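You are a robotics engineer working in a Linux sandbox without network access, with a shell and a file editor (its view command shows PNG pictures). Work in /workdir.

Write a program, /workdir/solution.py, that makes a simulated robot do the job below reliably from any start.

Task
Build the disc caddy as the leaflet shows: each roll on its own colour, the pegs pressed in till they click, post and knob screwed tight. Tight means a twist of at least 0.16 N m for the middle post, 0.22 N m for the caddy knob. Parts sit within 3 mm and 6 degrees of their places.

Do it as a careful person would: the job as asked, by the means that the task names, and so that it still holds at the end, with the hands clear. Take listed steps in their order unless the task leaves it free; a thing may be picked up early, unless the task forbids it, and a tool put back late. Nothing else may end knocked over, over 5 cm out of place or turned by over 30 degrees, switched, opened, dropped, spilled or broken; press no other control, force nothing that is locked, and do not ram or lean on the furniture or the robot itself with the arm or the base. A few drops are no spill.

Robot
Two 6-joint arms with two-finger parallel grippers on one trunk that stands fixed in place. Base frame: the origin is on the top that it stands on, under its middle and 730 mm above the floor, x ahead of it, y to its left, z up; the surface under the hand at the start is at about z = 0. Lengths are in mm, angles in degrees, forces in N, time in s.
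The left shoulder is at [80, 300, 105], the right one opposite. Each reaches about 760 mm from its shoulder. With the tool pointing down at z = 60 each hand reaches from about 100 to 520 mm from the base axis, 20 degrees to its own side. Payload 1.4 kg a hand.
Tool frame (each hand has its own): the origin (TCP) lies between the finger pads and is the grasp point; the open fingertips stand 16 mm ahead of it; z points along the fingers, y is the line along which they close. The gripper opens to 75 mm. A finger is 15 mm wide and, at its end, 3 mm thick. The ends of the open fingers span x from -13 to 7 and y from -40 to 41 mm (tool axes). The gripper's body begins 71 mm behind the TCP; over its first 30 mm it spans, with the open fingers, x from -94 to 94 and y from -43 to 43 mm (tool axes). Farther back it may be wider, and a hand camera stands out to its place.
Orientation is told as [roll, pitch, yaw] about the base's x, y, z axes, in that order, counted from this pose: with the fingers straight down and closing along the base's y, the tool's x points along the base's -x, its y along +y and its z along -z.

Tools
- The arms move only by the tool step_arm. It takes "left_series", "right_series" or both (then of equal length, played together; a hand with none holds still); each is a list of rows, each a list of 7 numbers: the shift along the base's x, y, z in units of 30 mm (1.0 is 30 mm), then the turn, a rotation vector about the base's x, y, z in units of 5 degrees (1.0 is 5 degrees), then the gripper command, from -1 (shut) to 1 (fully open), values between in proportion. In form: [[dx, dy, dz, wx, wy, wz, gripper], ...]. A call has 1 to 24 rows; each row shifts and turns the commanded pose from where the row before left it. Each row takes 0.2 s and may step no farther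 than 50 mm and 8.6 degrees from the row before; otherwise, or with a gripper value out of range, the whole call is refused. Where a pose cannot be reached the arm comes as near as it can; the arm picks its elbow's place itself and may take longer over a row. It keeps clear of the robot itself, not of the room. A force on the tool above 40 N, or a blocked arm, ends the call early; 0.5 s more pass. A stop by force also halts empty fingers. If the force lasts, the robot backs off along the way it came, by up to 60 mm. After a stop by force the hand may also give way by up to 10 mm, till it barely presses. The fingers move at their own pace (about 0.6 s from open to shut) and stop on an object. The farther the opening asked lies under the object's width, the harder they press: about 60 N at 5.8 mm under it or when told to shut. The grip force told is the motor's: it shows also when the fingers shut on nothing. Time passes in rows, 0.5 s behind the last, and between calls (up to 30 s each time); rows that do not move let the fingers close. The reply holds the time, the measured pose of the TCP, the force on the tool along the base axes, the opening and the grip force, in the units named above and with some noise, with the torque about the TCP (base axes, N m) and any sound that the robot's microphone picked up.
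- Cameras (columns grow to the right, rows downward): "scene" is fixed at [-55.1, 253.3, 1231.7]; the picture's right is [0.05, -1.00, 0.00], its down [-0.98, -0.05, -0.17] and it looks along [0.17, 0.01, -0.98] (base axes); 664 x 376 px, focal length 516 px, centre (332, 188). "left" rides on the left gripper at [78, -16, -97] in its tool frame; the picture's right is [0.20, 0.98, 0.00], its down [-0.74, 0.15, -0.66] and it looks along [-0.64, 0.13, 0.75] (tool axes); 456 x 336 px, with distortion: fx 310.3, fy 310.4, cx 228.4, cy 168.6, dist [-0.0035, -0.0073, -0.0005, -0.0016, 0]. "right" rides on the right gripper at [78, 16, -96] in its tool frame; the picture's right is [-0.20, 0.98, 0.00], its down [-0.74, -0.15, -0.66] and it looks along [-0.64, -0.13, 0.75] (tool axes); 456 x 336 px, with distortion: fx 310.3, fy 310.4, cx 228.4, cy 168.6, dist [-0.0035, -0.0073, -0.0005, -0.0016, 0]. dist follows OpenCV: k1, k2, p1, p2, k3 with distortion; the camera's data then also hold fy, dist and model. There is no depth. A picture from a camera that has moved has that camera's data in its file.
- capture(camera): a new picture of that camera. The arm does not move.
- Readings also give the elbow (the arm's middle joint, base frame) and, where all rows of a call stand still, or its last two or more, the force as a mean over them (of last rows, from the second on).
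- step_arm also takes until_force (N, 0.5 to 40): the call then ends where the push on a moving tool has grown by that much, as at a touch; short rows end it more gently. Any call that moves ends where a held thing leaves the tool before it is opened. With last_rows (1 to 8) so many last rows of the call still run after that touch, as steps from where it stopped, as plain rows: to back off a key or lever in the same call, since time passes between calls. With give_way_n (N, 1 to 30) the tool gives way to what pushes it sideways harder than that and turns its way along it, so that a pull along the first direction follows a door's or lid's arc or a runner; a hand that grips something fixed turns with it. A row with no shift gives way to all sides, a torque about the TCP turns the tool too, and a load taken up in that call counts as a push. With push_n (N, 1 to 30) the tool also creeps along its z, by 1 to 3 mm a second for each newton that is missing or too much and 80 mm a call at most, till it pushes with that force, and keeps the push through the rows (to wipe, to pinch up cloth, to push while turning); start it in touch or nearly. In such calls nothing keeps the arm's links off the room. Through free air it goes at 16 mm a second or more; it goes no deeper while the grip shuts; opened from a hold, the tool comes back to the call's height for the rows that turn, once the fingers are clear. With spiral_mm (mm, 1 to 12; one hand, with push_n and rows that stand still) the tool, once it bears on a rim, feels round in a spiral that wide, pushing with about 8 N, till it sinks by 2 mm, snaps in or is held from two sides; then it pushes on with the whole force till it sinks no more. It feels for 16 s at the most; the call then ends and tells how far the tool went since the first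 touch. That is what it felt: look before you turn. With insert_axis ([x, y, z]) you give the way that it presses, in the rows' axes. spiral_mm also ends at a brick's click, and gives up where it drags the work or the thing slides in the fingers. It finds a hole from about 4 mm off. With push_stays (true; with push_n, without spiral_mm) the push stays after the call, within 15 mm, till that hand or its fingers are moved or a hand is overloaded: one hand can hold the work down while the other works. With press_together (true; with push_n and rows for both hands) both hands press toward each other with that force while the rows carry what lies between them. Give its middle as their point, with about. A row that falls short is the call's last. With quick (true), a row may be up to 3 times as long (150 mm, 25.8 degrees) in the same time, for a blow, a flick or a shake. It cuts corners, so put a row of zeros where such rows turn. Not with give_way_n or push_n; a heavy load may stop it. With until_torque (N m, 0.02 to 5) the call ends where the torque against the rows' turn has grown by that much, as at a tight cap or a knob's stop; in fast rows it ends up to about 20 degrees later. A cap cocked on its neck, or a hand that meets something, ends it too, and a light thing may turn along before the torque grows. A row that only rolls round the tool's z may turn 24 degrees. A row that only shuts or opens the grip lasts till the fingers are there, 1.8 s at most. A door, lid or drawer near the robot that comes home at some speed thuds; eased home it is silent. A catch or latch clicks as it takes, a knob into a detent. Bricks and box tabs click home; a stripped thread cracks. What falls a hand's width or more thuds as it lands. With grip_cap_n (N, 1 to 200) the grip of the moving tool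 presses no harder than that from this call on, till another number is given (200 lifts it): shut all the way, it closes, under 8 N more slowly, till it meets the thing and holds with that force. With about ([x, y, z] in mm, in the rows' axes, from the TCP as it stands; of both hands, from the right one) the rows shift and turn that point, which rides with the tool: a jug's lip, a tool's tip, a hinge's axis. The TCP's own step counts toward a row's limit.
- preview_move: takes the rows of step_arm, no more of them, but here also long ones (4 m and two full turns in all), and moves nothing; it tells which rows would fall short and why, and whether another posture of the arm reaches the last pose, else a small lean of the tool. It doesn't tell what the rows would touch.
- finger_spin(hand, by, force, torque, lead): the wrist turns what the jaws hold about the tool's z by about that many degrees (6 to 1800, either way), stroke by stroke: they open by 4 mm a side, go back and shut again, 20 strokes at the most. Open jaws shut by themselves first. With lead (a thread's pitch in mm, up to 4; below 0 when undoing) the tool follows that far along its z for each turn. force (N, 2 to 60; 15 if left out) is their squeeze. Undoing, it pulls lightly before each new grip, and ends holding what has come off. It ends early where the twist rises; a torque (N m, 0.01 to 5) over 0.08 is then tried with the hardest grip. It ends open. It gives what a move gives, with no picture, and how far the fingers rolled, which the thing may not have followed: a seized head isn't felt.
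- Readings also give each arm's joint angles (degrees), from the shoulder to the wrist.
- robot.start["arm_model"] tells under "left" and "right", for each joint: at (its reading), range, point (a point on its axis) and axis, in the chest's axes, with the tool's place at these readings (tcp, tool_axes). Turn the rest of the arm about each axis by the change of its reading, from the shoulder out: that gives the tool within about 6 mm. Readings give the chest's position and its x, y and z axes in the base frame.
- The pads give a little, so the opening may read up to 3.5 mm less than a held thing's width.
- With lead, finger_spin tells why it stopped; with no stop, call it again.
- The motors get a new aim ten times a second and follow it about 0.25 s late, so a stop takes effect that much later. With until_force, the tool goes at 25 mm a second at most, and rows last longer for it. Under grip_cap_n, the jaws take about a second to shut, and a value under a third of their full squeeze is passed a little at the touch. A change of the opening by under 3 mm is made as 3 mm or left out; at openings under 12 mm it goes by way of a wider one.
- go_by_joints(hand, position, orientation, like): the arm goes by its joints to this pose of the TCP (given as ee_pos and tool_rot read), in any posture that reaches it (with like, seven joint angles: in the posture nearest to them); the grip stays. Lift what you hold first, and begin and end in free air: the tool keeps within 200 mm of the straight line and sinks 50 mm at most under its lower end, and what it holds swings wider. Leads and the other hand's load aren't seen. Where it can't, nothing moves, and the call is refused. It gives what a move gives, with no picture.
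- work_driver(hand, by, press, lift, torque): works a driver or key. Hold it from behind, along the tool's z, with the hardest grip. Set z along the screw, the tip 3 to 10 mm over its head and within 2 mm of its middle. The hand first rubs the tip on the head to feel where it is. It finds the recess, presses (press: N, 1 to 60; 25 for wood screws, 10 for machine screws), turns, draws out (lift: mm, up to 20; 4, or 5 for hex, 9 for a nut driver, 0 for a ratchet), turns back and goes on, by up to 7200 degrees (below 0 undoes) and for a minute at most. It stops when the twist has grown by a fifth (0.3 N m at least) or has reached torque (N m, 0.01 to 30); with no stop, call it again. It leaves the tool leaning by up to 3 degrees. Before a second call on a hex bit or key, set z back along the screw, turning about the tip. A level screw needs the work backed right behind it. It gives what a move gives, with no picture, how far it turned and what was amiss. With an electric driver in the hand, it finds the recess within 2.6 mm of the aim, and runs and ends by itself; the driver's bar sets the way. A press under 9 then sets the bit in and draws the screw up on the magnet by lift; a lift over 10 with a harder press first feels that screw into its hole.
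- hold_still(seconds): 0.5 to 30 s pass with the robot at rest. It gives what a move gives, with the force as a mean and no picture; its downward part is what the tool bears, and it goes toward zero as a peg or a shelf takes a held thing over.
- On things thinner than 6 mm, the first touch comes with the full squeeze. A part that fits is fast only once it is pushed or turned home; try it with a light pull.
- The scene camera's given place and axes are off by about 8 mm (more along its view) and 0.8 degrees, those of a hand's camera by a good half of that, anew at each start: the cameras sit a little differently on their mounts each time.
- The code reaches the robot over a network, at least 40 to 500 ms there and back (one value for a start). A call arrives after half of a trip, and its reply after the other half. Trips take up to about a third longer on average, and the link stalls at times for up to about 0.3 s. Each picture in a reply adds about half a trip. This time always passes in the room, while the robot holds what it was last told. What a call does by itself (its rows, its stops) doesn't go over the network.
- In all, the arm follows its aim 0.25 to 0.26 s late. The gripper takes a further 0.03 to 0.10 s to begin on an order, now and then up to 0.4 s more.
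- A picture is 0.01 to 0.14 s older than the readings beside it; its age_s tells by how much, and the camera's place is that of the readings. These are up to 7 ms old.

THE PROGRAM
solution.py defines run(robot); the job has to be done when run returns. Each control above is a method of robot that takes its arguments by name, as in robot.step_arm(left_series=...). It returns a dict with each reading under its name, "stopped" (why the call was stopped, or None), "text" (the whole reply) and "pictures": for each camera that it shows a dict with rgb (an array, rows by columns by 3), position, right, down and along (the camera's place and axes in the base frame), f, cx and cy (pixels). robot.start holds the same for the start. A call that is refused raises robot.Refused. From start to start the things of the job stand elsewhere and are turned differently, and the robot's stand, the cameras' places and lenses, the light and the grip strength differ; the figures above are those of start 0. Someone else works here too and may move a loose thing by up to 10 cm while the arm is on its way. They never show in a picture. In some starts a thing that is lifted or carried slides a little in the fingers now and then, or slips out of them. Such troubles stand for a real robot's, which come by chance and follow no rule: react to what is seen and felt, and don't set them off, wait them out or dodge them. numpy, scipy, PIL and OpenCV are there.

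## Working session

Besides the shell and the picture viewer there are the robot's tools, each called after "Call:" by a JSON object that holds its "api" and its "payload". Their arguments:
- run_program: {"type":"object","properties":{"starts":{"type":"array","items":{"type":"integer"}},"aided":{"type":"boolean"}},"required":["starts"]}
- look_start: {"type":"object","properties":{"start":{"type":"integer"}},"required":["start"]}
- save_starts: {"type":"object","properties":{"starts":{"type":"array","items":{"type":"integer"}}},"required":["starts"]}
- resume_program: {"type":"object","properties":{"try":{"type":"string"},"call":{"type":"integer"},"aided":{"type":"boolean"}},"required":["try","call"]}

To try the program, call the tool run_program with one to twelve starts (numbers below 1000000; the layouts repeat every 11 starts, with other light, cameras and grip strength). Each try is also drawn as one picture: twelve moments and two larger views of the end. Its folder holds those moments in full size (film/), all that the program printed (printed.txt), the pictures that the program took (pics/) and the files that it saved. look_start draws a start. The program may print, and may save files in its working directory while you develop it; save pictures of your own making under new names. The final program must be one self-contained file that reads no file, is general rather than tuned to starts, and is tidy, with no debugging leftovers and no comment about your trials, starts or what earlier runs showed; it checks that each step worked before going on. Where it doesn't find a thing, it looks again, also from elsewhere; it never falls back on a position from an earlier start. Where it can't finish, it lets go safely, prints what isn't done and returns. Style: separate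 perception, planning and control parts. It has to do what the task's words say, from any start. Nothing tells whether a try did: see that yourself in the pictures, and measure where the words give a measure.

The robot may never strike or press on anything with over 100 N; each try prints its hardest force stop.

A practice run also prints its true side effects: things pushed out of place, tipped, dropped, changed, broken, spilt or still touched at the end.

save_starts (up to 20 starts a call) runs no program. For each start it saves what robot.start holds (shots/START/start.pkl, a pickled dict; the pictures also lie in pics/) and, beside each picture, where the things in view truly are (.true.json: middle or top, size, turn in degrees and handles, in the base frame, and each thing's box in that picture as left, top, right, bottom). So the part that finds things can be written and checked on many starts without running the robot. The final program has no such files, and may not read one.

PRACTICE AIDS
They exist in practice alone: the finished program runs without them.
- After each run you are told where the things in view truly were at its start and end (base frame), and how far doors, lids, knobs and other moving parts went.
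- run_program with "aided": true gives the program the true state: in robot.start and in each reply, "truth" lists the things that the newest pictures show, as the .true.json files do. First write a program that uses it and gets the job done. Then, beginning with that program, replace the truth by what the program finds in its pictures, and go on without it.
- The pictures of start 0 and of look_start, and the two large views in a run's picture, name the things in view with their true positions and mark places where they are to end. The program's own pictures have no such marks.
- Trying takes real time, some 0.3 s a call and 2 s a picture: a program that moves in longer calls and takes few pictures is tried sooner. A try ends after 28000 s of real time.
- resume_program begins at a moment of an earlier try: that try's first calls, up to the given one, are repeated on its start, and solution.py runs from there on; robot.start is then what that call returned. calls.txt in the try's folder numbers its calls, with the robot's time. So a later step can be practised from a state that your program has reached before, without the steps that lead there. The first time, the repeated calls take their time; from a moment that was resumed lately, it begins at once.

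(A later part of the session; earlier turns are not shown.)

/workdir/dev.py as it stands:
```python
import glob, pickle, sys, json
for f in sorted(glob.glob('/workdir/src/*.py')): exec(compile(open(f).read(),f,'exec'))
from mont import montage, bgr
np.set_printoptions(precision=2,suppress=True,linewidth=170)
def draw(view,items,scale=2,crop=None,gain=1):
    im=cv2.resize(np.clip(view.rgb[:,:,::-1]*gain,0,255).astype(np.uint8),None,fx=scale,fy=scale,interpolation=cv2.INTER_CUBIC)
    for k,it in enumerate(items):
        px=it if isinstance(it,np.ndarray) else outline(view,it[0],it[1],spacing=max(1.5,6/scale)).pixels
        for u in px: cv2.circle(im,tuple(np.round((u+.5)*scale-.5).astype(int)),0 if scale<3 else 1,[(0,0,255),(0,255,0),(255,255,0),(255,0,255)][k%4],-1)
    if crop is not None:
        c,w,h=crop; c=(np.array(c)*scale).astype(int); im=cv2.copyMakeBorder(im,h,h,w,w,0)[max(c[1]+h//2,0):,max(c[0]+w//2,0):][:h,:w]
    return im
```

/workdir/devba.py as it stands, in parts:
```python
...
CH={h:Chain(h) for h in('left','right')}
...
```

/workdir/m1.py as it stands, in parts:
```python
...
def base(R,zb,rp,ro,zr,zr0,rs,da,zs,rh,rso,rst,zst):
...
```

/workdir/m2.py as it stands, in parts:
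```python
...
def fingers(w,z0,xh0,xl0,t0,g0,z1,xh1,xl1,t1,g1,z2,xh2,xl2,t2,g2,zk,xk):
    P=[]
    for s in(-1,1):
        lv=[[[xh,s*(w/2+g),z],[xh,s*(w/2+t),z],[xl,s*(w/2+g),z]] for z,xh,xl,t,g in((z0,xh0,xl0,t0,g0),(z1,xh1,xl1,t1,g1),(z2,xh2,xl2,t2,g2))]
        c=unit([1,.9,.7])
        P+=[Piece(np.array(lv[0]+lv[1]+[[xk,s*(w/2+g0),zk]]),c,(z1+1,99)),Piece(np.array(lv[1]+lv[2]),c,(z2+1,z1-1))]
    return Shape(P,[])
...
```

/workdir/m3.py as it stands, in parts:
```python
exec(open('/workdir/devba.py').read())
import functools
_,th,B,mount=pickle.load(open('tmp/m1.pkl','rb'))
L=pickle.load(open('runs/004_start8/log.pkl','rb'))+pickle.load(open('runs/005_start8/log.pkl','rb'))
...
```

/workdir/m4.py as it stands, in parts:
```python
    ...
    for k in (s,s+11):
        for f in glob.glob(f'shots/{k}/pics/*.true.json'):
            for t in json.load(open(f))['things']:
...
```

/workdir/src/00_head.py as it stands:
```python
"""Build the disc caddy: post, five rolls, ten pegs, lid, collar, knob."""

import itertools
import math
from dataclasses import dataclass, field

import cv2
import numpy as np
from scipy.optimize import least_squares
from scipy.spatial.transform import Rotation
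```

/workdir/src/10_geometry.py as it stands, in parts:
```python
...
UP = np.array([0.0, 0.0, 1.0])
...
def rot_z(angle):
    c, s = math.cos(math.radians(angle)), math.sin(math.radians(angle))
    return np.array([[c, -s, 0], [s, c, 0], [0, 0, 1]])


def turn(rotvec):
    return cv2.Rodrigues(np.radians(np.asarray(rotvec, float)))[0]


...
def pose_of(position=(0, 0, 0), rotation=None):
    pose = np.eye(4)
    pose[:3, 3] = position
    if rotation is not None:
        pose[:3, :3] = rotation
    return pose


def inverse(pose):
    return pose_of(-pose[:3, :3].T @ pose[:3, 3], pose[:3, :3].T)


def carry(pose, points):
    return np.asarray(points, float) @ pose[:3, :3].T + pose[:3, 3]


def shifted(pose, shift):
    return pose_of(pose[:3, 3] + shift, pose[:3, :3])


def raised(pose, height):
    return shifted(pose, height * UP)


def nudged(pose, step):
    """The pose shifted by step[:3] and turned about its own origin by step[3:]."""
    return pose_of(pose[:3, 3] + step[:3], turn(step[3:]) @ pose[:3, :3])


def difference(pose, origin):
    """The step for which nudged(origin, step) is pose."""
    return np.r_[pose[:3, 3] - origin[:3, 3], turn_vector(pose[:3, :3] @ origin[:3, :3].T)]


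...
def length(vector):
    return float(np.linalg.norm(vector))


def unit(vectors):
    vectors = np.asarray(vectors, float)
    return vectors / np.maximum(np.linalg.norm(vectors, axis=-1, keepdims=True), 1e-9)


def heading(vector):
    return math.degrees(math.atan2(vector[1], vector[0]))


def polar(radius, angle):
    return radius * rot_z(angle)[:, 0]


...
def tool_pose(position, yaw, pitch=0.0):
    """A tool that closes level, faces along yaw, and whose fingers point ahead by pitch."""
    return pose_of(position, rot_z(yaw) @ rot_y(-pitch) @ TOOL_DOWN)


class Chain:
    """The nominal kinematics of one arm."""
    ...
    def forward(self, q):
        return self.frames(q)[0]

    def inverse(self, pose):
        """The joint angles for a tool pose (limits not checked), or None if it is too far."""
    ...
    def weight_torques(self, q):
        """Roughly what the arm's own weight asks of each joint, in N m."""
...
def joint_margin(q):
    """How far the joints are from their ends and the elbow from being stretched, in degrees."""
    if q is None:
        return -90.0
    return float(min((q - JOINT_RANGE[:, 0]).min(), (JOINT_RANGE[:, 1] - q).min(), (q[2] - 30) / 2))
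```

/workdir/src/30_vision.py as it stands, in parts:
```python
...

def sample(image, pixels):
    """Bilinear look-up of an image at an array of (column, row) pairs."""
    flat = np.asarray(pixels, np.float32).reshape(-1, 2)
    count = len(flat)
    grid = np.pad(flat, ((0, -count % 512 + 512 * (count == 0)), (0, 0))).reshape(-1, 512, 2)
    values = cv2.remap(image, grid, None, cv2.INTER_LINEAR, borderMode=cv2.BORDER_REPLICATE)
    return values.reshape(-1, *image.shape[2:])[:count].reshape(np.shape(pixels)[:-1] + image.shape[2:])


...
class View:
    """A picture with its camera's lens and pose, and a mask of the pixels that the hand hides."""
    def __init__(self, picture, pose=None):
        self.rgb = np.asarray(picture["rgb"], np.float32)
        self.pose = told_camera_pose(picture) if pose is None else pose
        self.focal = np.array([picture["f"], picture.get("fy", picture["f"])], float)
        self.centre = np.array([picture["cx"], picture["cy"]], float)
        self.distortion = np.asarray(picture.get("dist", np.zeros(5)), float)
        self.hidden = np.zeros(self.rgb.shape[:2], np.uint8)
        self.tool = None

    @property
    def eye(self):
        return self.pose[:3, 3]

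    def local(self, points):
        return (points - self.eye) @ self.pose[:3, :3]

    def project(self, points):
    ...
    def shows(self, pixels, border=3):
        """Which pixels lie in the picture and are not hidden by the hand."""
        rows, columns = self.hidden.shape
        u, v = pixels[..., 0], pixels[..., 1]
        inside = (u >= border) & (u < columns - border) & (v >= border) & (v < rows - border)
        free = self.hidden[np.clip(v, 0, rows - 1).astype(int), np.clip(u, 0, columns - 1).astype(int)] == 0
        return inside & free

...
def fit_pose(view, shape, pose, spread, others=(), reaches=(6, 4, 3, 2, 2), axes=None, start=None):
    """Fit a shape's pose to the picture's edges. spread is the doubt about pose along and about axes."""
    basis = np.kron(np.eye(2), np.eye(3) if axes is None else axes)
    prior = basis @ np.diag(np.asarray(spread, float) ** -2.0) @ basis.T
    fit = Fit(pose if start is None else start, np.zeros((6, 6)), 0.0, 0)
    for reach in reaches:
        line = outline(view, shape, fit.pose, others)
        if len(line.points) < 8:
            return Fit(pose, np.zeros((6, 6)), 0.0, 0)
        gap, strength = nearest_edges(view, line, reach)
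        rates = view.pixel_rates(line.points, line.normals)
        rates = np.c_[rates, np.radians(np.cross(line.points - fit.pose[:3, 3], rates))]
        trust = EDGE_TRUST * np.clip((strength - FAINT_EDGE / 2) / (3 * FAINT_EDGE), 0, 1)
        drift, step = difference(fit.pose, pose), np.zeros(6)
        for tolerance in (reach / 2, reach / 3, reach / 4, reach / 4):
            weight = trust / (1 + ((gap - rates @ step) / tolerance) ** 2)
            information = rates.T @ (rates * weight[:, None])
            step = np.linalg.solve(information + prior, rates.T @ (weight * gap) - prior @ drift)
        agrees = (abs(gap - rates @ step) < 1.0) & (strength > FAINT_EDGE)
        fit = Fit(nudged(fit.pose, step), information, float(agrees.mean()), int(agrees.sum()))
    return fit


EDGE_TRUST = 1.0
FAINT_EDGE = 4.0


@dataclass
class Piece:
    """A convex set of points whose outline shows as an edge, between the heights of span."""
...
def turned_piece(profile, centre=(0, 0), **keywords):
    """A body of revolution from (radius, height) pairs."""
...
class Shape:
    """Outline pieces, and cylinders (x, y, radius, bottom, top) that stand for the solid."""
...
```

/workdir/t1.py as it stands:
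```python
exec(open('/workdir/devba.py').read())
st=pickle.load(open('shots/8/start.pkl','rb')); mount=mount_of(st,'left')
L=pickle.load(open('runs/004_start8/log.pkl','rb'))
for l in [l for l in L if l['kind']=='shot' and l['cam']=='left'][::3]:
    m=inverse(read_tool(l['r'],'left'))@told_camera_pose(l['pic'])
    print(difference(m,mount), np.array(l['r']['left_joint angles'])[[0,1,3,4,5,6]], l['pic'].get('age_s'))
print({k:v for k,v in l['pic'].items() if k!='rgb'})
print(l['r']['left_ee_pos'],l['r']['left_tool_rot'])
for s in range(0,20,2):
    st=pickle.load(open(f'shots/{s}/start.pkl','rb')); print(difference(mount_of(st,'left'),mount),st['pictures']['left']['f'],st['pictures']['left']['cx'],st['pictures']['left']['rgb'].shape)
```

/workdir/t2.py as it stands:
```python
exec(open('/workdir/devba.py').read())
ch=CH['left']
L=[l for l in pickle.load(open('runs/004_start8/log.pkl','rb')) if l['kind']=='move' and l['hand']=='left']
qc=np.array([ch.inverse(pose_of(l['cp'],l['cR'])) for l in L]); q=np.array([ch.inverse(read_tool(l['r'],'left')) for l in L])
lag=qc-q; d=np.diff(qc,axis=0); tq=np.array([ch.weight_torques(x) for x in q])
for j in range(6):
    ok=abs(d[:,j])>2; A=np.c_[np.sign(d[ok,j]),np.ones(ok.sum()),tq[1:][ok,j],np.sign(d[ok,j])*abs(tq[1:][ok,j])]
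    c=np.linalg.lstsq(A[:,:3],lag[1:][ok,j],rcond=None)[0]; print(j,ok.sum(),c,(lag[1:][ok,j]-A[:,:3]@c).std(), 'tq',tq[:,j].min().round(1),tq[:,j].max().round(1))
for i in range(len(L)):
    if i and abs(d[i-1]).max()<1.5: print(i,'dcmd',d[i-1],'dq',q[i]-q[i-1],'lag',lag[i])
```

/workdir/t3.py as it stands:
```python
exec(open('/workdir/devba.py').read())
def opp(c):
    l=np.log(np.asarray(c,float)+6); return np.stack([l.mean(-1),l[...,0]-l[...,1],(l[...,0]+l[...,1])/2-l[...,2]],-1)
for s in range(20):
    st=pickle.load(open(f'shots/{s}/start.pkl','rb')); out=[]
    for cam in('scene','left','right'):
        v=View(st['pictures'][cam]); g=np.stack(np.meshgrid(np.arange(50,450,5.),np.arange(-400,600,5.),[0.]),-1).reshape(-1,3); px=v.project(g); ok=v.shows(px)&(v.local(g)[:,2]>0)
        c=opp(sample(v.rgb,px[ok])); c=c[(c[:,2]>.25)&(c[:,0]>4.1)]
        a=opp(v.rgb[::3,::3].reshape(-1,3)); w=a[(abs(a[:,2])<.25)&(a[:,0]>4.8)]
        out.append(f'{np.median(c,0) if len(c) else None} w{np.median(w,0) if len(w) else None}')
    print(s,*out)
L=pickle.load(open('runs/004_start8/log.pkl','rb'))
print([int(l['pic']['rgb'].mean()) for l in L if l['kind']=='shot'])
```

```bash
cd /workdir && git init -q . 2>/dev/null; printf 'runs\nshots\ntmp\npics\nstart0\n__pycache__\n' > .gitignore; mkdir -p old && mv ba0.py ba1.py em0.py em1.py vis0.py fm0.py kin0.py e1.py e2.py e3.py t1.py t2.py t3.py old/ && git mv -k src/30_vision.py src/20_vision.py 2>/dev/null; [ -f src/30_vision.py ] && mv src/30_vision.py src/20_vision.py
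python - <<'E'
s=open('/workdir/src/10_geometry.py').read().rstrip()+'''


class ArmModel:
    """Where tool and camera truly are at given joint readings: offsets, sag and the camera's mount."""

    ERROR_SPREAD = np.r_[np.full(6, 2.5), 0.2, 0.2, 1.0, 1.0]

    def __init__(self, chain, mount, errors=np.zeros(10)):
        self.chain, self.mount, self.errors = chain, mount, errors

    def joint_errors(self, q):
        return self.errors[:6] + np.r_[0, self.errors[6:], 0] * self.chain.weight_torques(q)

    def tool(self, q):
        return self.chain.forward(q + self.joint_errors(q))

    def camera(self, q):
        return self.tool(q) @ self.mount

    def angles(self, tool):
        """The readings at which the tool truly has this pose, or None."""
        q = self.chain.inverse(tool)
        return None if q is None else q - self.joint_errors(q - self.joint_errors(q))

    def margin(self, tool):
        return joint_margin(self.angles(tool))

    def bearing(self, point):
        return heading(point - self.chain.foot)

    def calibrated(self, sightings):
        """The model that best explains (readings, pose of one level thing as the camera saw it) pairs.

        Also gives that thing's pose and each sighting's misfit in units of its expected noise."""
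        def model_of(x):
            return ArmModel(self.chain, pose_of(x[10:13], turn(x[13:16])) @ self.mount, x[:10])

        def level_pose(x):
            return pose_of(x[16:19], rot_z(x[19]))

        def misfits(x):
            model, pose = model_of(x), level_pose(x)
            return np.array([difference(model.camera(q) @ seen, pose) for q, seen in sightings]) / noise

        noise = np.array([0.6, 0.6, 0.4, 0.12, 0.12, 0.18])
        spread = np.r_[self.ERROR_SPREAD, np.full(3, 0.4), np.full(3, 0.3)]
        first = self.camera(sightings[0][0]) @ sightings[0][1]
        guess = np.r_[self.errors, np.zeros(6), first[:2, 3], 0, heading(first[:3, 0])]
        x = least_squares(lambda x: np.r_[misfits(x).ravel(), x[:16] / spread, x[18] / 0.5],
                          guess, loss="soft_l1", f_scale=1.5, max_nfev=40).x
        return model_of(x), level_pose(x), abs(misfits(x)).max(1)


'''
open('/workdir/src/10_geometry.py','w').write(s)
s=open('/workdir/src/20_vision.py').read()
s=s.replace('''        self.tool = None

''','''
''').replace('''    def local(self, points):''','''    @functools.cached_property
    def tones(self):
        """Log brightness, red over green, and yellow over blue."""
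        logs = np.log(cv2.GaussianBlur(self.rgb, (0, 0), 0.8) + 6)
        return logs @ np.array([[1 / 3, 1, 0.5], [1 / 3, -1, 0.5], [1 / 3, 0, -1]], np.float32)

    def hide(self, solids):
        """Mask convex sets of points, such as the pieces of the hand."""
        for points in solids:
            pixels = self.project(points[self.local(points)[:, 2] > 5])
            if len(pixels) >= 3:
                cv2.fillConvexPoly(self.hidden, cv2.convexHull(np.round(pixels).astype(np.int32)), 1)
        self.hidden = cv2.dilate(self.hidden, np.ones((7, 7), np.uint8))

    def local(self, points):''')
s=s.replace('''EDGE_TRUST = 1.0
FAINT_EDGE = 4.0


''','').replace('''
def sample(image, pixels):''','''
FAINT_EDGE = 4.0


def sample(image, pixels):''').replace("EDGE_TRUST * ","")
open('/workdir/src/20_vision.py','w').write(s)
s=open('/workdir/src/00_head.py').read().replace("import itertools","import functools\nimport itertools")
open('/workdir/src/00_head.py','w').write(s)
E
cat > src/25_search.py <<'E'
# ======================================================================================
# Perception: searching the table
# ======================================================================================

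@dataclass
class Probe:
    """Pairs of points on the two sides of a thing's outline, and the tone expected on the inner side.

    Its x axis points to the camera, unless the thing's own heading is searched for."""
    inside: np.ndarray
    outside: np.ndarray
    tones: np.ndarray

    @staticmethod
    def of(pairs):
        return Probe(*(np.array(column, float) for column in zip(*pairs)))

    def thinned(self, stride):
        return Probe(self.inside[::stride], self.outside[::stride], self.tones[::stride])


def side_pairs(radius, heights, tone, gap):
    front = math.sqrt(radius ** 2 - (radius - gap) ** 2)
    return [((front, side * (radius - gap), z), (0, side * (radius + gap), z), tone)
            for z in heights for side in (-1, 1)]


def rim_pairs(radius, height, angles, tone, gap, centre=(0, 0, 0)):
    middle = np.add(centre, height * UP)
    return [(middle + polar(radius - gap, a), middle + polar(radius + gap, a), tone) for a in angles]


def seam_pairs(radius, inner, outer, tone):
    """Pairs above each other on the side of a cylinder that faces the camera."""
    return [(polar(radius, a) + inner * UP, polar(radius, a) + outer * UP, tone) for a in (-40, 0, 40)]


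def table_spots(low, high, step):
    xs, ys = np.arange(low[0], high[0], step), np.arange(low[1], high[1], step)
    return np.stack(np.meshgrid(xs, ys, indexing="ij"), -1).reshape(-1, 2).astype(np.float32)


def probe_scores(views, probe, spots, headings=None):
    """How well a probe fits at each spot, from 0 to 1, over the views that show the spot."""
    spread = np.array([0.5, 0.1, 0.1]) + np.outer(abs(probe.tones[:, 2]), [0, 0.02, 0.2])
    total, weight = np.zeros(len(spots)), np.full(len(spots), 0.25)
    for view in views:
        feet = np.c_[spots, np.full(len(spots), probe.inside[:, 2].mean())]
        pixels, depth = view.project(feet), view.local(feet)[:, 2]
        near = np.flatnonzero((depth > 40) & (abs(pixels - view.centre) < view.centre + 40).all(1))
        towards = view.eye[:2] - spots[near]
        angles = np.arctan2(towards[:, 1], towards[:, 0]) if headings is None else np.radians(headings[near])
        cos, sin = np.cos(angles)[:, None], np.sin(angles)[:, None]
        inner, outer = (view.project(np.stack([spots[near, :1] + cos * x - sin * y,
                                               spots[near, 1:] + sin * x + cos * y, z + 0 * cos], -1))
                        for x, y, z in (probe.inside.T, probe.outside.T))
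        seen = view.shows(inner) & view.shows(outer)
        inner, outer = sample(view.tones, inner), sample(view.tones, outer)
        likeness = np.exp(-0.5 * (((inner - probe.tones) / spread) ** 2).sum(-1))
        step = 1 - np.exp(-(((inner - outer) / [0.2, 0.1, 0.12]) ** 2).sum(-1))
        sharpness = np.clip(view.focal[0] / depth[near], 0, 1) ** 2 if len(views) > 1 else 1.0
        total[near] += sharpness * (likeness * step * seen).mean(1)
        weight[near] += sharpness * seen.mean(1)
    return total / weight


def sifted_scores(views, probe, spots, share=0.05):
    """probe_scores for the spots that look best at a first glance, and 0 for the others."""
    glance = probe_scores(views, probe.thinned(5), spots)
    best = np.argsort(-glance)[:max(int(share * len(spots)), 300)]
    scores = np.zeros(len(spots))
    scores[best] = probe_scores(views, probe, spots[best])
    return scores


def peaks(scores, spots, apart, count):
    """The indices of the best spots that lie apart."""
    scores, found = scores.copy(), []
    while len(found) < count and scores.max() > 0:
        found.append(int(scores.argmax()))
        scores[np.linalg.norm(spots - spots[found[-1]], axis=1) < apart] = 0
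    return found


E
cat > src/30_models.py <<'E'
# ======================================================================================
# The shapes of the hand and of the kit (origin at the foot of a thing, z up)
# ======================================================================================

FULL_OPENING = 75.0
PAD = np.array([-1.0, 0.0, 10.0])
# z, least x, greatest x, and the inner and outer face measured from half the opening
FINGER_LEVELS = [(16.2, -4.5, 6.4, 0.1, 2.9), (2.9, -16.6, 6.4, 0.1, 5.2), (-10.8, -29.3, 6.5, 1.0, 7.6),
                 (-28.0, -45.2, 6.6, 2.1, 14.7), (-45.0, -94.0, 7.0, 2.5, 24.0), (-71.0, -94.0, 7.0, 2.5, 24.0)]
# The ranges of x, y and z of the gripper's body, its camera and the wrist
HAND_BOXES = [((-94, 7), (-43, 43), (-101, -66)), ((62, 102), (-30, 30), (-120, -92)),
              ((-80, 62), (-30, 30), (-140, -108)), ((-140, -10), (-32, 32), (-195, -140))]


def finger_sections(opening):
    """The fingers as 2 x 2 x 2 arrays of corners, tips first."""
    return [np.array([[[(x, side * (opening / 2 + y), level[0]) for y in level[3:]] for x in level[1:3]]
                      for level in pair])
            for pair in zip(FINGER_LEVELS, FINGER_LEVELS[1:]) for side in (-1, 1)]


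def hand_sections(opening):
    boxes = [np.array(list(itertools.product(*box)), float).reshape(2, 2, 2, 3) for box in HAND_BOXES]
    return finger_sections(opening) + boxes


@functools.lru_cache
def hand_points(opening):
    """Points all over the surface of the hand."""
    points = []
    for corners in hand_sections(opening):
        sizes = [np.linalg.norm(np.diff(corners, axis=axis), axis=-1).max() for axis in range(3)]
        blends = [np.linspace([1, 0], [0, 1], int(size / 9) + 2) for size in sizes]
        grid = np.einsum("ai,bj,ck,ijkd->abcd", *blends, corners)
        skin = np.ones(grid.shape[:3], bool)
        skin[1:-1, 1:-1, 1:-1] = False
        points.append(grid[skin])
    return np.vstack(points)


def finger_shape(opening):
    """The outline of the dark fingers' ends, without their outer rear corners, which are cut away."""
    ends = [corners.reshape(8, 3)[[0, 2, 3, 4, 6, 7]] for corners in finger_sections(opening)[:6]]
    spans = [(3.5, 99), (-10, 2.3), (-27, -11.5)]
    return Shape([Piece(end, tuple(unit([1, 0.9, 0.7])), spans[k // 2]) for k, end in enumerate(ends)])


COLOURS = {"green": (80, 140, 95), "blue": (80, 120, 180), "pink": (190, 135, 140),
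           "white": (190, 195, 205), "yellow": (190, 170, 60)}
TONES = {"green": (4.8, -0.36, 0.11), "blue": (4.85, -0.29, -0.4), "pink": (4.95, 0.25, 0.13),
         "white": (5.2, -0.03, -0.02), "yellow": (4.95, 0.1, 0.68),
         "walnut top": (4.1, 0.15, 0.19), "walnut side": (3.45, 0.29, 0.48),
         "brass top": (4.7, 0.19, 0.85), "brass side": (3.95, 0.38, 1.3), "bore": (3.2, 0.35, 0.7),
         "band": (3.95, 0.26, 0.53), "beech": (4.35, 0.22, 0.45), "under the lid": (4.65, 0.07, 0.15)}

BASE_TOP, SOCKET_TOP, STUD_TOP = 22.0, 34.9, 36.0
POCKETS = {colour: polar(57.8, 72 * k) for k, colour in enumerate(COLOURS)}
SOCKETS = [polar(88.0, 72 * k + side * 15.92) for k in range(5) for side in (-1, 1)]
RACK_HOLES = [np.array([40.0 * k, 24.0 * side, 8.0]) for k in range(-2, 3) for side in (-1, 1)]


def base_shape():
    pieces = [turned_piece([(105.25, 0), (105.25, 21.15)], contrast=unit([1, 0.8, 0.4]), span=(18, 99))]
    from_brass = unit([-0.7, -0.7, 0.5])
    pieces.append(turned_piece([(3.45, BASE_TOP), (3.45, STUD_TOP)], contrast=from_brass))
    for colour, centre in POCKETS.items():
        to_wood = unit(np.subtract((60, 45, 45), COLOURS[colour]))
        pieces.append(turned_piece([(28.25, 26.2), (28.25, 26.65)], centre, contrast=to_wood))
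    for centre in SOCKETS:
        pieces.append(turned_piece([(5.07, SOCKET_TOP)], centre, contrast=unit([1, 0.8, 0.1])))
        pieces.append(turned_piece([(6.75, BASE_TOP), (6.75, SOCKET_TOP)], centre, contrast=from_brass))
    return Shape(pieces, [(0, 0, 104, 0, 20.5)] + [(x, y, 6.75, BASE_TOP, SOCKET_TOP) for x, y, _ in SOCKETS])


def base_probe(filled):
    """The colours round the base: its pockets, or the tops of the rolls that stand in them."""
    return Probe.of([pair for colour, centre in POCKETS.items() for pair in rim_pairs(
        *((25, 70) if colour in filled else (28, 26)), range(0, 360, 45), TONES[colour], 7, centre)])


BASE_SHAPE = base_shape()
BASE_EDGE = Probe.of(rim_pairs(105, 21, range(0, 360, 12), TONES["walnut top"], 7))
RACK_SHAPE = Shape([Piece(np.array([(x, y, 18.0) for x in (-100.2, 100.2) for y in (-42.1, 42.1)]))])


@dataclass
class Kind:
    """What a sort of part looks like and how it is taken."""
    name: str
    shape: Shape
    probe: Probe
    grip_height: float
    grip_width: float
    squeeze: float
    pitches: tuple

    @property
    def height(self):
        return max(cylinder[4] for cylinder in self.shape.cylinders)


def roll_kind(colour):
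    top, side = TONES[colour], np.subtract(TONES[colour], (0.6, 0, 0))
    shape = Shape([turned_piece([(25, 0), (25, 48)])] + [turned_piece([(25, z)]) for z in (17, 31, 48)],
                  [(0, 0, 25, 0, 48)])
    probe = Probe.of(side_pairs(25, (8, 39), side, 4) + rim_pairs(25, 48, range(60, 301, 30), top, 5)
                     + seam_pairs(25, 24, 39, TONES["band"]) + seam_pairs(25, 39, 24, side)
                     + seam_pairs(25, 9, 24, side))
    return Kind(colour + " roll", shape, probe, 36, 50, 20, (8, 0, 16, 24))


ROLLS = {colour: roll_kind(colour) for colour in COLOURS}
POST = Kind(
    "post",
    Shape([turned_piece([(13.9, 0), (13.9, 94.5)]), turned_piece([(13.9, 14)]), turned_piece([(4, 94), (4, 143)])],
          [(0, 0, 13.9, 0, 94), (0, 0, 4, 94, 143)]),
    Probe.of(side_pairs(14, range(22, 90, 12), TONES["walnut side"], 4) + side_pairs(14, (7,), TONES["brass side"], 4)
             + seam_pairs(14, 7, 22, TONES["brass side"]) + seam_pairs(14, 22, 7, TONES["walnut side"])
             + side_pairs(4, (108, 124), TONES["brass side"], 4)),
    76, 28, 200, (0, 8, 16))
PEG = Kind(
    "peg",
    Shape([turned_piece([(6, 10)] + [(6 * math.cos(a), 75 + 6 * math.sin(a)) for a in np.linspace(0, 1.5, 6)])],
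          [(0, 0, 4.8, 0, 10), (0, 0, 6, 10, 76), (0, 0, 3, 76, 80)]),
    Probe.of(side_pairs(6, range(18, 76, 8), TONES["beech"], 2.5)
             + [((0, y, 78), (-5, 2 * y, 84), TONES["beech"]) for y in (-2, 0, 2)]),
    62, 12, 200, (0, 8, 16))
LID = Kind(
    "lid",
    Shape([turned_piece([(103.7, 0), (103.7, 5)]), turned_piece([(20, 5), (20, 26)]), turned_piece([(20, 26)]),
           turned_piece([(4.5, 26)])], [(0, 0, 20, 5, 26)]),
    Probe.of(rim_pairs(104, 4, range(0, 360, 24), TONES["under the lid"], 7)
             + rim_pairs(20, 26, range(90, 271, 30), TONES["beech"], 5)
             + [(polar(30, a) + 4 * UP, polar(20, a) + 15 * UP, TONES["under the lid"]) for a in range(-60, 61, 20)]),
    16, 40, 200, (20, 24, 16, 28))
COLLAR = Kind(
    "collar",
    Shape([turned_piece([(13, 0), (13, 15.5)]), turned_piece([(4.4, 16)])], [(0, 0, 13, 0, 16)]),
    Probe.of(side_pairs(13, (4, 10), TONES["brass side"], 3) + rim_pairs(13, 16, range(90, 271, 45), TONES["brass top"], 4)
             + [(polar(13, a) + 6 * UP, polar(19, a), TONES["brass side"]) for a in (-40, 0, 40)]
             + [((0, 0, 16), (0, y, 16), TONES["bore"]) for y in (-9, 9)]),
    11, 26, 200, (20, 24, 16, 28))
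KNOB = Kind(
    "knob",
    Shape([turned_piece([(11.7, 0), (11.7, 16)]),
           turned_piece([(16.5, 16), (17.9, 21), (17.8, 29), (13, 34.5), (5, 37)])],
          [(0, 0, 11.7, 0, 16), (0, 0, 16.5, 16, 30), (0, 0, 8, 30, 35.5)]),
    Probe.of(side_pairs(18, (20, 26), TONES["walnut side"], 4) + side_pairs(12, (3,), TONES["walnut side"], 4)
             + [(polar(9, a) + 35 * UP, polar(24, a) + 32 * UP, TONES["walnut top"]) for a in range(100, 261, 40)]
             + [(polar(12, a) + 5 * UP, polar(19, a), TONES["walnut side"]) for a in (-40, 0, 40)]),
    25, 36, 200, (20, 24, 16, 28))


E
cat > t5.py <<'E'
exec(open('/workdir/devba.py').read())
import time
def find_base(views,low,high,filled=()):
    spots=table_spots(low,high,5); edge=sifted_scores(views,BASE_EDGE,spots)
    near=spots[np.argsort(-edge)[:250]]; hs=np.arange(0,360,6.)
    S=np.repeat(near,len(hs),0); H=np.tile(hs,len(near)); sc=probe_scores(views,base_probe(filled),S,H)
    k=peaks(sc,S,60,2); return S[k],H[k],sc[k]
for s in range(20):
    st=pickle.load(open(f'shots/{s}/start.pkl','rb')); t=time.time()
    tr={t['name']:t for t in json.load(open(f'shots/{s}/pics/000_scene.true.json'))['things']}.get('caddy base')
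    S,H,sc=find_base([View(st['pictures']['scene'])],(80,-600),(600,750))
    print(s,S[0]-tr['centre'][:2] if tr else S[0],H[0]-tr['yaw']-126 if tr else 0,sc,round(time.time()-t,1))
E
python t5.py
```

```text
0 [ -3. -12.] 2.0 [0.6  0.18] 0.2
1 [4. 9.] -1.0 [0.46 0.14] 0.2
2 [  53. -232.] 23.0 [0.25 0.21] 0.2
3 [18. 24.] 1.0 [0.49 0.16] 0.2
4 [-3.  0.] -2.0 [0.67 0.15] 0.2
5 [27.  3.] 3.0 [0.76 0.18] 0.2
6 [7. 8.] 1.0 [0.76 0.17] 0.2
7 [ 9. 10.] 2.0 [0.52 0.14] 0.2
8 [2. 2.] -1.0 [0.73 0.16] 0.2
9 [-10.  -2.] -2.0 [0.68 0.17] 0.2
10 [ 288. -622.] 57.0 [0.07 0.07] 0.2
11 [-3. -7.] 2.0 [0.61 0.27] 0.2
12 [-121. -111.] 245.0 [0.14 0.14] 0.2
13 [  58. -212.] 17.0 [0.21 0.18] 0.2
14 [ -2. -26.] 1.0 [0.69 0.23] 0.2
15 [-23. -10.] -2.0 [0.71 0.21] 0.2
16 [-13.  23.] 3.0 [0.73 0.22] 0.2
17 [ 177. -157.] 121.0 [0.13 0.11] 0.2
18 [-1.  5.] 2.0 [0.73 0.18] 0.2
19 [-23. -13.] -1.0 [0.7  0.17] 0.2
```

```bash
cd /workdir && cat > t6.py <<'E'
exec(open('/workdir/devba.py').read())
ch=CH['left']
for r in (90,120,150,200,260,330,400,450,500):
    row=[]
    for z in (80,130,180,210,260):
        b=next((b for b in range(-30,60,1) if joint_margin(ch.inverse(tool_pose([60+r,300,z],0,b)))>=4),None)
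        row.append(f"z{z}: {b} q2 {ch.inverse(tool_pose([60+r,300,z],0,b))[1]:.0f}" if b is not None else 'x')
    print(r,*row,sep=' | ')
for s in range(11):
    P=set();R=set()
    for k in (s,s+11):
        for f in glob.glob(f'shots/{k}/pics/*.true.json'):
            for t in json.load(open(f))['things']:
                if 'peg' in t['name']: P.add(tuple(t['centre'][:2]))
                if 'roll' in t['name']: R.add(tuple(t['centre'][:2]))
    f=lambda P:sorted((int(length(np.subtract(p,(60,300)))),int(heading(np.subtract(p,(60,300))))) for p in P)
    print(s,'pegs',f(P)[:1],f(P)[-1:],'rolls',f(R))
E
python t6.py
```

```text
90 | z80: -30 q2 -0 | z130: 4 q2 -35 | z180: 28 q2 -52 | z210: 37 q2 -56 | x
120 | z80: -30 q2 6 | z130: -5 q2 -19 | z180: 17 q2 -37 | z210: 27 q2 -42 | z260: 40 q2 -46
150 | z80: -30 q2 12 | z130: -8 q2 -10 | z180: 11 q2 -25 | z210: 21 q2 -31 | z260: 34 q2 -37
200 | z80: -25 q2 18 | z130: -9 q2 2 | z180: 6 q2 -10 | z210: 15 q2 -16 | z260: 27 q2 -22
260 | z80: -19 q2 25 | z130: -7 q2 13 | z180: 5 q2 4 | z210: 12 q2 -1 | z260: 24 q2 -7
330 | z80: -11 q2 34 | z130: -2 q2 25 | z180: 8 q2 17 | z210: 14 q2 13 | z260: 24 q2 8
400 | z80: -2 q2 43 | z130: 6 q2 35 | z180: 14 q2 29 | z210: 19 q2 26 | z260: 28 q2 22
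450 | z80: 5 q2 51 | z130: 12 q2 44 | z180: 20 q2 37 | z210: 25 q2 34 | z260: 34 q2 29
500 | z80: 17 q2 51 | z130: 23 q2 45 | z180: 30 q2 39 | z210: 34 q2 37 | z260: 43 q2 31
0 pegs [(255, 87)] [(419, 81)] rolls [(125, -26), (182, -72), (190, -15), (226, -42), (295, -9)]
1 pegs [(189, 47)] [(343, 62)] rolls [(159, -75), (265, -76), (271, -42), (370, -54), (387, -38)]
2 pegs [(261, 76)] [(423, 69)] rolls [(106, -45), (185, -75), (191, -36), (284, -24), (299, -38)]
3 pegs [(163, 52)] [(321, 65)] rolls [(198, -73), (280, -57), (297, -39), (359, -29), (384, -47)]
4 pegs [(153, 72)] [(313, 60)] rolls [(176, -68), (241, -53), (326, -43), (344, -62), (392, -50)]
5 pegs [(151, 75)] [(307, 66)] rolls [(153, -66), (256, -68), (296, -49), (386, -36), (437, -50)]
6 pegs [(216, 69)] [(378, 77)] rolls [(190, -59), (246, -38), (280, -62), (331, -50), (352, -27)]
7 pegs [(199, 62)] [(364, 58)] rolls [(167, -78), (315, -39), (336, -66), (371, -48), (396, -33)]
8 pegs [(158, 21)] [(259, 59)] rolls [(221, -78), (375, -57), (414, -76), (438, -45), (461, -59)]
9 pegs [(112, -20)] [(196, 18)] rolls [(424, -77), (467, -60), (506, -77), (525, -50), (533, -63)]
10 pegs [(199, 60)] [(321, 70)] rolls [(179, -68), (303, -45), (323, -66), (370, -51), (383, -32)]
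```

```bash
cd /workdir && cat > src/35_world.py <<'E'
# ======================================================================================
# Perception: what stands where
# ======================================================================================

TABLE_LOW, TABLE_HIGH = (-40.0, -620.0), (620.0, 860.0)
CLUTTER_HEIGHT = 65.0


@dataclass(eq=False)
class Thing:
    shape: Shape
    pose: np.ndarray = None

    @property
    def position(self):
        return self.pose[:3, 3]


@dataclass(eq=False)
class Part(Thing):
    """A part of the kit, with its place on the base."""
    kind: Kind = None
    seat: np.ndarray = None
    mounted: bool = False

    @staticmethod
    def of(kind, seat):
        return Part(kind.shape, None, kind, None if seat is None else np.array(seat, float))


def standing(spot, yaw=0.0):
    return pose_of((spot[0], spot[1], 0), rot_z(yaw))


def find_mount(views, mount, opening):
    """Where the camera sits on the hand, from the fingers' outline in its pictures."""
    shape, shifts = finger_shape(opening), []
    for view in views:
        view = view.seen_from(mount)
        starts = [pose_of(mount[:3, :2] @ shift) for shift in itertools.product((0, -7, 7), repeat=2)]
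        fit = max((fit_pose(view, shape, np.eye(4), [6, 6, 6, 0.02, 0.02, 0.02], reaches=(16, 12, 8, 5, 3, 2, 2),
                            start=start) for start in starts), key=lambda fit: fit.support)
        shifts.append((fit.support, fit.pose[:3, 3]))
    best = max(support for support, _ in shifts)
    return shifted(mount, -np.median([shift for support, shift in shifts if support > 0.9 * best], axis=0))


def search_base(views, filled=()):
    """The likeliest level pose of the base, and its score."""
    spots = table_spots(TABLE_LOW, TABLE_HIGH, 5)
    centres = spots[np.argsort(-sifted_scores(views, BASE_EDGE, spots))[:250]]
    headings = np.arange(0, 360, 6.0)
    centres, headings = np.repeat(centres, len(headings), 0), np.tile(headings, len(centres))
    scores = probe_scores(views, base_probe(filled), centres, headings)
    return standing(centres[scores.argmax()], headings[scores.argmax()]), float(scores.max())


def search_rack(views, spots, holes):
    """The likeliest pose of the rack with pegs in these holes, and its score. spots is a 2.5 mm grid."""
    rows = len(np.unique(spots[:, 0]))
    pegs = sifted_scores(views, Probe(PEG.probe.inside + 8 * UP, PEG.probe.outside + 8 * UP, PEG.probe.tones), spots)
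    pegs = cv2.dilate(pegs.reshape(rows, -1).astype(np.float32), np.ones((2, 2)))
    padded, best = np.pad(pegs, 40), (None, 0.0)
    for yaw in range(0, 360, 2):
        corners = np.round(np.array(holes) @ rot_z(yaw).T / 2.5).astype(int) + 40
        total = sum(padded[i:i + pegs.shape[0], j:j + pegs.shape[1]] for i, j, _ in corners) / len(holes)
        if total.max() > best[1]:
            best = standing(spots[total.argmax()] - 1.25, yaw), float(total.max())
    return best


E
python - <<'E'
s=open('/workdir/src/20_vision.py').read()
s=s.replace('''    @functools.cached_property''','''    def seen_from(self, pose):
        """The same picture, with another pose of its camera and nothing masked."""
        view = copy.copy(self)
        view.pose, view.hidden = pose, np.zeros_like(self.hidden)
        return view

    @functools.cached_property''')
s=s.replace('''        self.hidden = np.zeros(self.rgb.shape[:2], np.uint8)
''','''        self.hidden = np.zeros(self.rgb.shape[:2], np.uint8)
        self.angles = None
''')
open('/workdir/src/20_vision.py','w').write(s)
s=open('/workdir/src/00_head.py').read().replace("import functools","import copy\nimport functools")
open('/workdir/src/00_head.py','w').write(s)
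E
cat > src/50_planning.py <<'E'
# ======================================================================================
# Planning
# ======================================================================================

def at_height(pose, height):
    return raised(pose, height - pose[2, 3])


def reachable(model, pose, margin=4.0):
    """The pose, tipped outward about the tool's point if the wrist needs that; None if out of reach."""
    axis = polar(1, model.bearing(pose[:3, 3]) - 90)
    for tilt in range(0, 56):
        tipped = pose_of(pose[:3, 3], turn(axis * tilt) @ pose[:3, :3])
        if model.margin(tipped) >= margin:
            return tipped
    return None


def straight_path(model, start, goal):
    """Joint readings along the straight line between two tool poses."""
    step = difference(goal, start)
    count = int(max(length(step[:3]) / 15, length(step[3:]) / 5)) + 1
    return [model.angles(nudged(start, step * (k + 1) / count)) for k in range(count)]


def joint_path(*stations):
    path = []
    for start, goal in zip(stations, stations[1:]):
        path += list(np.linspace(start, goal, int(abs(goal - start).max() / 3) + 2)[1:])
    return path


def above(model, pose, points, floor):
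    """The lowest reachable pose over this one at which the hand's points are above the floor."""
    for _ in range(12):
        tipped = reachable(model, pose)
        if tipped is None:
            return None
        lack = floor - carry(tipped, points)[:, 2].min()
        if lack < 1:
            return tipped
        pose = raised(pose, lack + 1)
    return tipped


def crossing(model, start, goal, points, floor):
    """The poses over start and goal, and the joint path between them, which swings at the shorter reach."""
    foot = model.chain.foot
    reaches = [length((pose[:3, 3] - foot)[:2]) for pose in (start, goal)]
    inner = max(min(reaches), 240.0)
    stations = []
    for pose, reach in zip((start, goal), reaches):
        pulled = shifted(pose, polar(min(inner - reach, 0), model.bearing(pose[:3, 3])))
        stations += [above(model, pose, points, floor), above(model, pulled, points, floor)]
    if any(station is None for station in stations):
        return None
    first, first_inner, last, last_inner = stations
    swing = abs(model.bearing(start[:3, 3]) - model.bearing(goal[:3, 3]))
    route = (first, first_inner, last_inner, last) if swing > 20 else (first, last)
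    return first, joint_path(*map(model.angles, route)), last


def survey_poses(model, floor):
    """Poses from which the hand's camera overlooks what this arm reaches, far ring first."""
    sign = model.chain.sign
    rings = [(215, 12, 0, bearing) for bearing in (95, 60, 25, -10, -45, -78)]
    rings += [(190, 0, 100, bearing) for bearing in (-78, -40, 0, 40)]
    poses = [tool_pose(model.chain.foot * [1, 1, 0] + polar(reach, sign * bearing) + (floor + 17) * UP,
                       sign * (bearing + yaw), pitch) for reach, pitch, yaw, bearing in rings]
    return [pose for pose in (reachable(model, pose) for pose in poses) if pose is not None]


def calibration_poses(model, centre, floor, count):
    """Poses as unlike as can be, from which the camera sees the whole base between the open fingers."""
    bearing, options = model.bearing(centre), []
    for yaw, distance, pitch in itertools.product(range(-90, 91, 15), range(70, 331, 20), (0, 10, 20, 30)):
        pose = tool_pose(centre * [1, 1, 0] - polar(distance, bearing + yaw) + (floor + 17) * UP, bearing + yaw, pitch)
        if length((pose[:3, 3] - model.chain.foot)[:2]) < 150 or pose[0, 3] > centre[0] + 20:
            continue
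        pose = reachable(model, pose)
        if pose is not None:
            x, y, z = carry(inverse(pose @ model.mount), centre + BASE_TOP * UP)
            if abs(x / z + 0.0) < 0.2 and -0.27 < y / z < -0.08:
                options.append((model.angles(pose), pose, z))
    options = [option for option in options if option[2] < min(z for *_, z in options) + 110]
    chosen = [min(options, key=lambda option: abs(option[0][5]) + option[2])] if options else []
    while 0 < len(chosen) < count:
        chosen.append(max(options, key=lambda option: min(
            length((option[0] - other[0]) * [1, 1, 1, 1, 1, 0.4]) for other in chosen)))
    return [pose for _, pose, _ in sorted(chosen, key=lambda option: option[0][5])]


E
cat > src/60_control.py <<'E'
# ======================================================================================
# Control
# ======================================================================================

class Trouble(Exception):
    """A step did not go as planned."""


class Arm:
    """One arm, moved in terms of where its tool truly is."""

    FRICTION_BAND = np.array([0.22, 0.33, 0.28, 0.28, 0.24, 0.3])

    def __init__(self, robot, side):
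        self.robot, self.side, self.reading = robot, side, robot.start
        self.chain = Chain(side)
        first = View(robot.start["pictures"][side])
        mount = find_mount([first], inverse(self.read_pose) @ first.pose, self.opening)
        self.model = ArmModel(self.chain, mount)
        self.calibrated = False
        self.jaw = 1.0
        self.lead = np.zeros(6)

    def read(self, name):
        return np.array(self.reading[f"{self.side}_{name}"], float)

    @property
    def read_pose(self):
        rotation = Rotation.from_euler("xyz", self.read("tool_rot"), degrees=True).as_matrix()
        return pose_of(self.read("ee_pos"), rotation @ TOOL_DOWN)

    @property
    def angles(self):
        return self.chain.inverse(self.read_pose)

    @property
    def tool(self):
        return self.model.tool(self.angles)

    @property
    def opening(self):
        return float(self.read("opening"))

    def look(self):
        view = View(self.robot.capture(camera=self.side)["pictures"][self.side], self.model.mount)
        view.hide(corners.reshape(8, 3) for corners in hand_sections(self.opening)[:11])
        view.angles = self.angles
        view.pose = self.model.camera(view.angles)
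        return view

    def send(self, steps, **options):
        """Play steps (shift in mm, turn in degrees). Gives the reason for an early end, or None."""
        rows = [[*map(float, np.asarray(step) / [30, 30, 30, 5, 5, 5]), self.jaw] for step in steps]
        for first in range(0, len(rows), 24):
            self.reading = self.robot.step_arm(**{f"{self.side}_series": rows[first:first + 24]}, **options)
            if self.reading["stopped"]:
                break
        return self.reading["stopped"]

    def follow(self, path, pace=40.0, rest=0, **options):
        """Go through joint readings at up to pace mm a row, each joint's aim leading by its friction band."""
        if any(q is None for q in path):
            raise Trouble("a pose is out of reach")
        path = np.array([self.angles, *path])
        aims, lead = [path[0] + self.lead], self.lead
        for before, after in zip(path, path[1:]):
            lead = np.clip(lead + 6 * (after - before), -self.FRICTION_BAND, self.FRICTION_BAND)
            aims.append(after + lead)
        poses = [self.chain.forward(q) for q in aims]
        steps = [difference(after, before) for before, after in zip(poses, poses[1:])]
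        run = np.cumsum([0] + [max(length(step[:3]) / pace, length(step[3:]) / min(pace / 2, 8)) + 1e-6
                               for step in steps])
        for count in itertools.count(1):
            speeds = np.minimum(1, np.minimum(np.arange(1, count + 1) / 2, np.arange(count, 0, -1) / 2.5))
            if speeds.sum() >= run[-1]:
                break
        stops = np.r_[0, np.cumsum(speeds)] * run[-1] / speeds.sum()
        poses = [self.chain.forward(q) for q in np.array([np.interp(stops, run, q) for q in np.array(aims).T]).T]
        steps = [difference(after, before) for before, after in zip(poses, poses[1:])]
        stopped = self.send(steps + [np.zeros(6)] * rest, **options)
        self.lead = np.clip(aims[-1] - self.angles, -self.FRICTION_BAND, self.FRICTION_BAND)
        return stopped

    def glide(self, goal, pace=25.0, **options):
        """Go straight to a pose."""
        return self.follow(straight_path(self.model, self.tool, goal), pace, **options)

    def settle(self, goal, point=(0, 0, 0), tolerance=0.6, tries=8):
        """Correct the pose until a point of the tool is within tolerance across. Gives what is left."""
        for attempt in range(tries + 1):
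            miss = carry(goal, point) - carry(self.tool, point)
            turned = length(difference(goal, self.tool)[3:])
            if attempt == tries or length(miss[:2]) < tolerance and abs(miss[2]) < tolerance + 0.7 and turned < 0.8:
                return length(miss[:2])
            self.glide(goal)

    def travel(self, goal, floor, load=np.zeros((0, 3))):
        """Rise till hand and load are above the floor, cross over, and come down to the goal."""
        plan = crossing(self.model, self.tool, goal, np.vstack([hand_points(FULL_OPENING)[::7], load]), floor)
        if plan is None:
            raise Trouble("no way to a pose")
        first, path, last = plan
        for leg in (lambda: self.glide(first, 35), lambda: self.follow(path, rest=1), lambda: self.glide(goal, rest=1)):
            stopped = leg()
            if stopped:
                raise Trouble(f"stopped on the way: {stopped}")

    def set_jaws(self, opening, **options):
        self.jaw = float(np.clip(2 * opening / FULL_OPENING - 1, -1, 1))
        self.send([np.zeros(6)], **options)


E
cat > devlog.py <<'E'


# ---- development log (not part of the final program)
import pickle as _pk, traceback as _tb, time as _time
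LOG = []
NOTES = open('notes.txt', 'w')
def note(*a):
    with np.printoptions(precision=2, suppress=True, linewidth=200):
        print(f'[{_Proxy.calls} p{_Proxy.pics} t{_Proxy.t:.0f}]', *a, file=NOTES, flush=True)
class _Proxy:
    calls = 0; pics = 0; t = 0
    def __init__(s, r): s._r = r
    def __getattr__(s, n):
        a = getattr(s._r, n)
        if not callable(a) or isinstance(a, type): return a
        def f(**k):
            _Proxy.calls += 1
            r = a(**k); _Proxy.t = r.get('time', _Proxy.t)
            if n == 'capture': _Proxy.pics += 1
            LOG.append(dict(kind=n, n=_Proxy.calls, pic=_Proxy.pics, args=k, r={x: y for x, y in r.items() if x != 'pictures'},
                            meta={c: {x: y for x, y in p.items() if x != 'rgb'} for c, p in (r.get('pictures') or {}).items()}))
            ex = [l for l in r.get('text', '').split('\n') if l and not l.startswith(('left_', 'right_', 'chest', 'time', 'left joints', 'right joints'))]
            if n != 'capture' and (ex or r.get('stopped')): note('  !', n, r.get('stopped'), ex)
            return r
        return f
_look = Arm.look
def _logged_look(self):
    v = _look(self); v.index = _Proxy.pics
    LOG.append(dict(kind='view', pic=v.index, side=self.side, angles=v.angles, pose=v.pose.copy(), opening=self.opening, mount=self.model.mount, errors=self.model.errors))
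    return v
Arm.look = _logged_look
_fit_pose = fit_pose
def fit_pose(view, shape, pose, *a, **k):
    f = _fit_pose(view, shape, pose, *a, **k)
    names = {id(x.shape): x.name for x in [POST, PEG, LID, COLLAR, KNOB, *ROLLS.values()]}; names[id(BASE_SHAPE)] = 'base'; names[id(RACK_SHAPE)] = 'rack'
    if hasattr(view, 'index') and id(shape) in names:
        LOG.append(dict(kind='fit', pic=view.index, name=names[id(shape)], cam=view.pose.copy(), prior=pose.copy(), pose=f.pose.copy(), support=f.support, count=f.count))
    return f
_run = run
def run(robot):
    t0 = _time.time()
    try: _run(_Proxy(robot))
    except Exception: note(_tb.format_exc()); print(_tb.format_exc()[-700:])
    finally:
        note('real', _time.time() - t0, 'cpu', _time.process_time())
        _pk.dump((robot.start, LOG), open('log.pkl', 'wb'))
E
cat > x1.py <<'E'
def run(robot):
    arms=[Arm(robot,s) for s in('left','right')]
    for arm in arms:
        arm.glide(reachable(arm.model,at_height(arm.tool,190)))
    for arm in arms[::-1]:
        arm.travel(reachable(arm.model,tool_pose(arm.chain.foot*[1,1,0]+[190,0,215],0,10)),165)
    for arm in arms[:1]:
        arm.set_jaws(0); views=[]
        for p in survey_poses(arm.model,165):
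            arm.travel(p,160); views.append(arm.look())
        found=[search_base([v]) for v in views]; note([round(s,2) for _,s in found])
        k=int(np.argmax([s for _,s in found])); base=found[k][0]; note(base[:3,3],heading(base[:3,0]))
        arm.set_jaws(75)
        for p in calibration_poses(arm.model,base[:3,3],165,8):
            arm.travel(p,160); arm.look(); note(arm.angles,difference(arm.tool,p))
        rng=np.random.default_rng(0)
        p0=tool_pose([250,280,185],0,15); arm.travel(p0,160)
        for i in range(6):
            g=shifted(p0,rng.normal(size=3)*2); e=[]
            for k in range(5):
                arm.glide(g); e.append((carry(arm.tool,[0,0,60])-carry(g,[0,0,60])))
            note('settle',*e)
E
cat > mk.sh <<'E'
#!/bin/bash
# usage: mk.sh [extra files...]  -> solution.py
cd /workdir; cat src/*.py "$@" > solution.py; python -m py_compile solution.py
E
chmod +x mk.sh; ./mk.sh x1.py devlog.py; cat > t7.py <<'E'
exec(open('/workdir/devba.py').read())
import time
class R: pass
for s in range(0,20,3):
    r=R(); r.start=pickle.load(open(f'shots/{s}/start.pkl','rb')); t=time.time(); a=Arm(r,'left'); print(s,a.model.mount[:3,3]-[78.28,-16.27,-95.98],time.time()-t)
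for p in survey_poses(a.model,165): print(p[:3,3],a.model.angles(p))
for c in ((283,427),(248,312),(260,47)):
    t=time.time(); P=calibration_poses(a.model,np.r_[c,0.],165,8); print(c,time.time()-t)
    for p in P: print('  ',p[:3,3],a.model.angles(p))
print(len(hand_points(75.)))
E
python t7.py
```

```text
0 [-3.4  -4.35 -0.64] 0.15609359741210938
3 [-3.94  2.39  5.37] 0.1460247039794922
6 [1.55 3.73 3.54] 0.1444411277770996
9 [ 3.27  0.35 -2.48] 0.14735841751098633
12 [-1.98  3.48  9.8 ] 0.14574217796325684
15 [ 0.24 -1.9   1.35] 0.14263510704040527
18 [ 1.61 -2.31 -5.9 ] 0.14637184143066406
[ 41.26 514.18 182.  ] [-95.   -12.26 101.5   78.76  90.     0.  ]
[167.5 486.2 182. ] [-60.   -12.26 101.5   78.76  90.     0.  ]
[254.86 390.86 182.  ] [-25.   -12.26 101.5   78.76  90.    -0.  ]
[271.73 262.67 182.  ] [ 10.   -12.26 101.5   78.76  90.    -0.  ]
[212.03 147.97 182.  ] [ 45.   -12.26 101.5   78.76  90.     0.  ]
[104.7  89.7 182. ] [ 78.   -12.26 101.5   78.76  90.    -0.  ]
[ 99.5  114.15 182.  ] [ 62.23 -25.55 112.2   83.72  87.29  84.46]
[205.55 177.87 182.  ] [ 24.23 -25.55 112.2   83.72  87.29  84.46]
[250. 300. 182.] [-15.77 -25.55 112.2   83.72  87.29  84.46]
[205.55 422.13 182.  ] [-55.77 -25.55 112.2   83.72  87.29  84.46]
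(283, 427) 1.9419605731964111
   [238.46 505.21 182.  ] [ -45.73   -7.15   97.81   83.15   80.91 -106.32]
   [ 99.77 477.26 182.  ] [-84.03 -32.05 115.09  83.4   68.32 -99.77]
   [170.8  492.66 182.  ] [-64.69 -17.71 105.94  83.61  69.28 -95.3 ]
   [153.   427.77 182.  ] [-49.32 -28.83 111.96  83.39  82.95 -49.33]
   [204.79 382.46 182.  ] [-29.66 -20.58 107.25  83.34  90.     0.  ]
   [300.72 359.28 182.  ] [-24.55  -7.76  98.98  83.86  89.07  80.15]
   [282.11 277.   182.  ] [  1.74 -16.42 104.86  83.84  99.42  91.46]
   [238.03 263.06 182.  ] [ 33.63 -35.37 119.53  83.7  127.24 110.72]
(248, 312) 3.280250072479248
   [206.42 435.17 182.  ] [ -37.64  -28.06  113.19   83.22   81.87 -109.36]
   [242.27 401.82 182.  ] [ -15.57  -23.45  111.28   83.42   92.11 -102.07]
   [198.13 386.92 182.  ] [-25.41 -34.46 115.58  83.57  81.73 -81.87]
   [209.21 370.27 182.  ] [ -7.18 -30.19 114.36  83.45  93.99 -63.96]
   [234.23 243.37 182.  ] [  1.37 -27.23 113.15  83.53  86.87  80.31]
   [199.18 213.43 182.  ] [ 24.75 -36.24 116.75  83.37  98.04  88.66]
   [252.46 242.14 182.  ] [ 11.71 -26.75 112.27  83.22  98.42 105.68]
   [190.3 195.5 182. ] [ 47.53 -40.87 120.11  83.42 112.38 112.07]
(260, 47) 1.254133939743042
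   [229.59 254.79 182.  ] [  9.56 -27.36 111.53  83.44  70.45 -70.94]
   [208.52 166.37 182.  ] [ 39.98 -21.86 108.63  75.21  81.16 -25.29]
   [216.59 101.91 182.  ] [51.67  1.17 89.61 83.22 90.    0.  ]
   [123.65 148.53 182.  ] [ 70.19 -28.72 112.15  79.69 100.89  31.9 ]
   [ 71.29  69.08 182.  ] [ 99.67 -14.83 105.12  83.59 121.68  93.38]
   [205.09   3.59 182.  ] [55.92  7.94 83.43 83.67 89.3  94.27]
   [ 46.26 131.94 182.  ] [117.   -37.15 119.47  83.65 126.64  95.37]
   [103.9  -20.32 182.  ] [ 85.12   4.16  86.81  83.61 109.54 109.55]
2688
```

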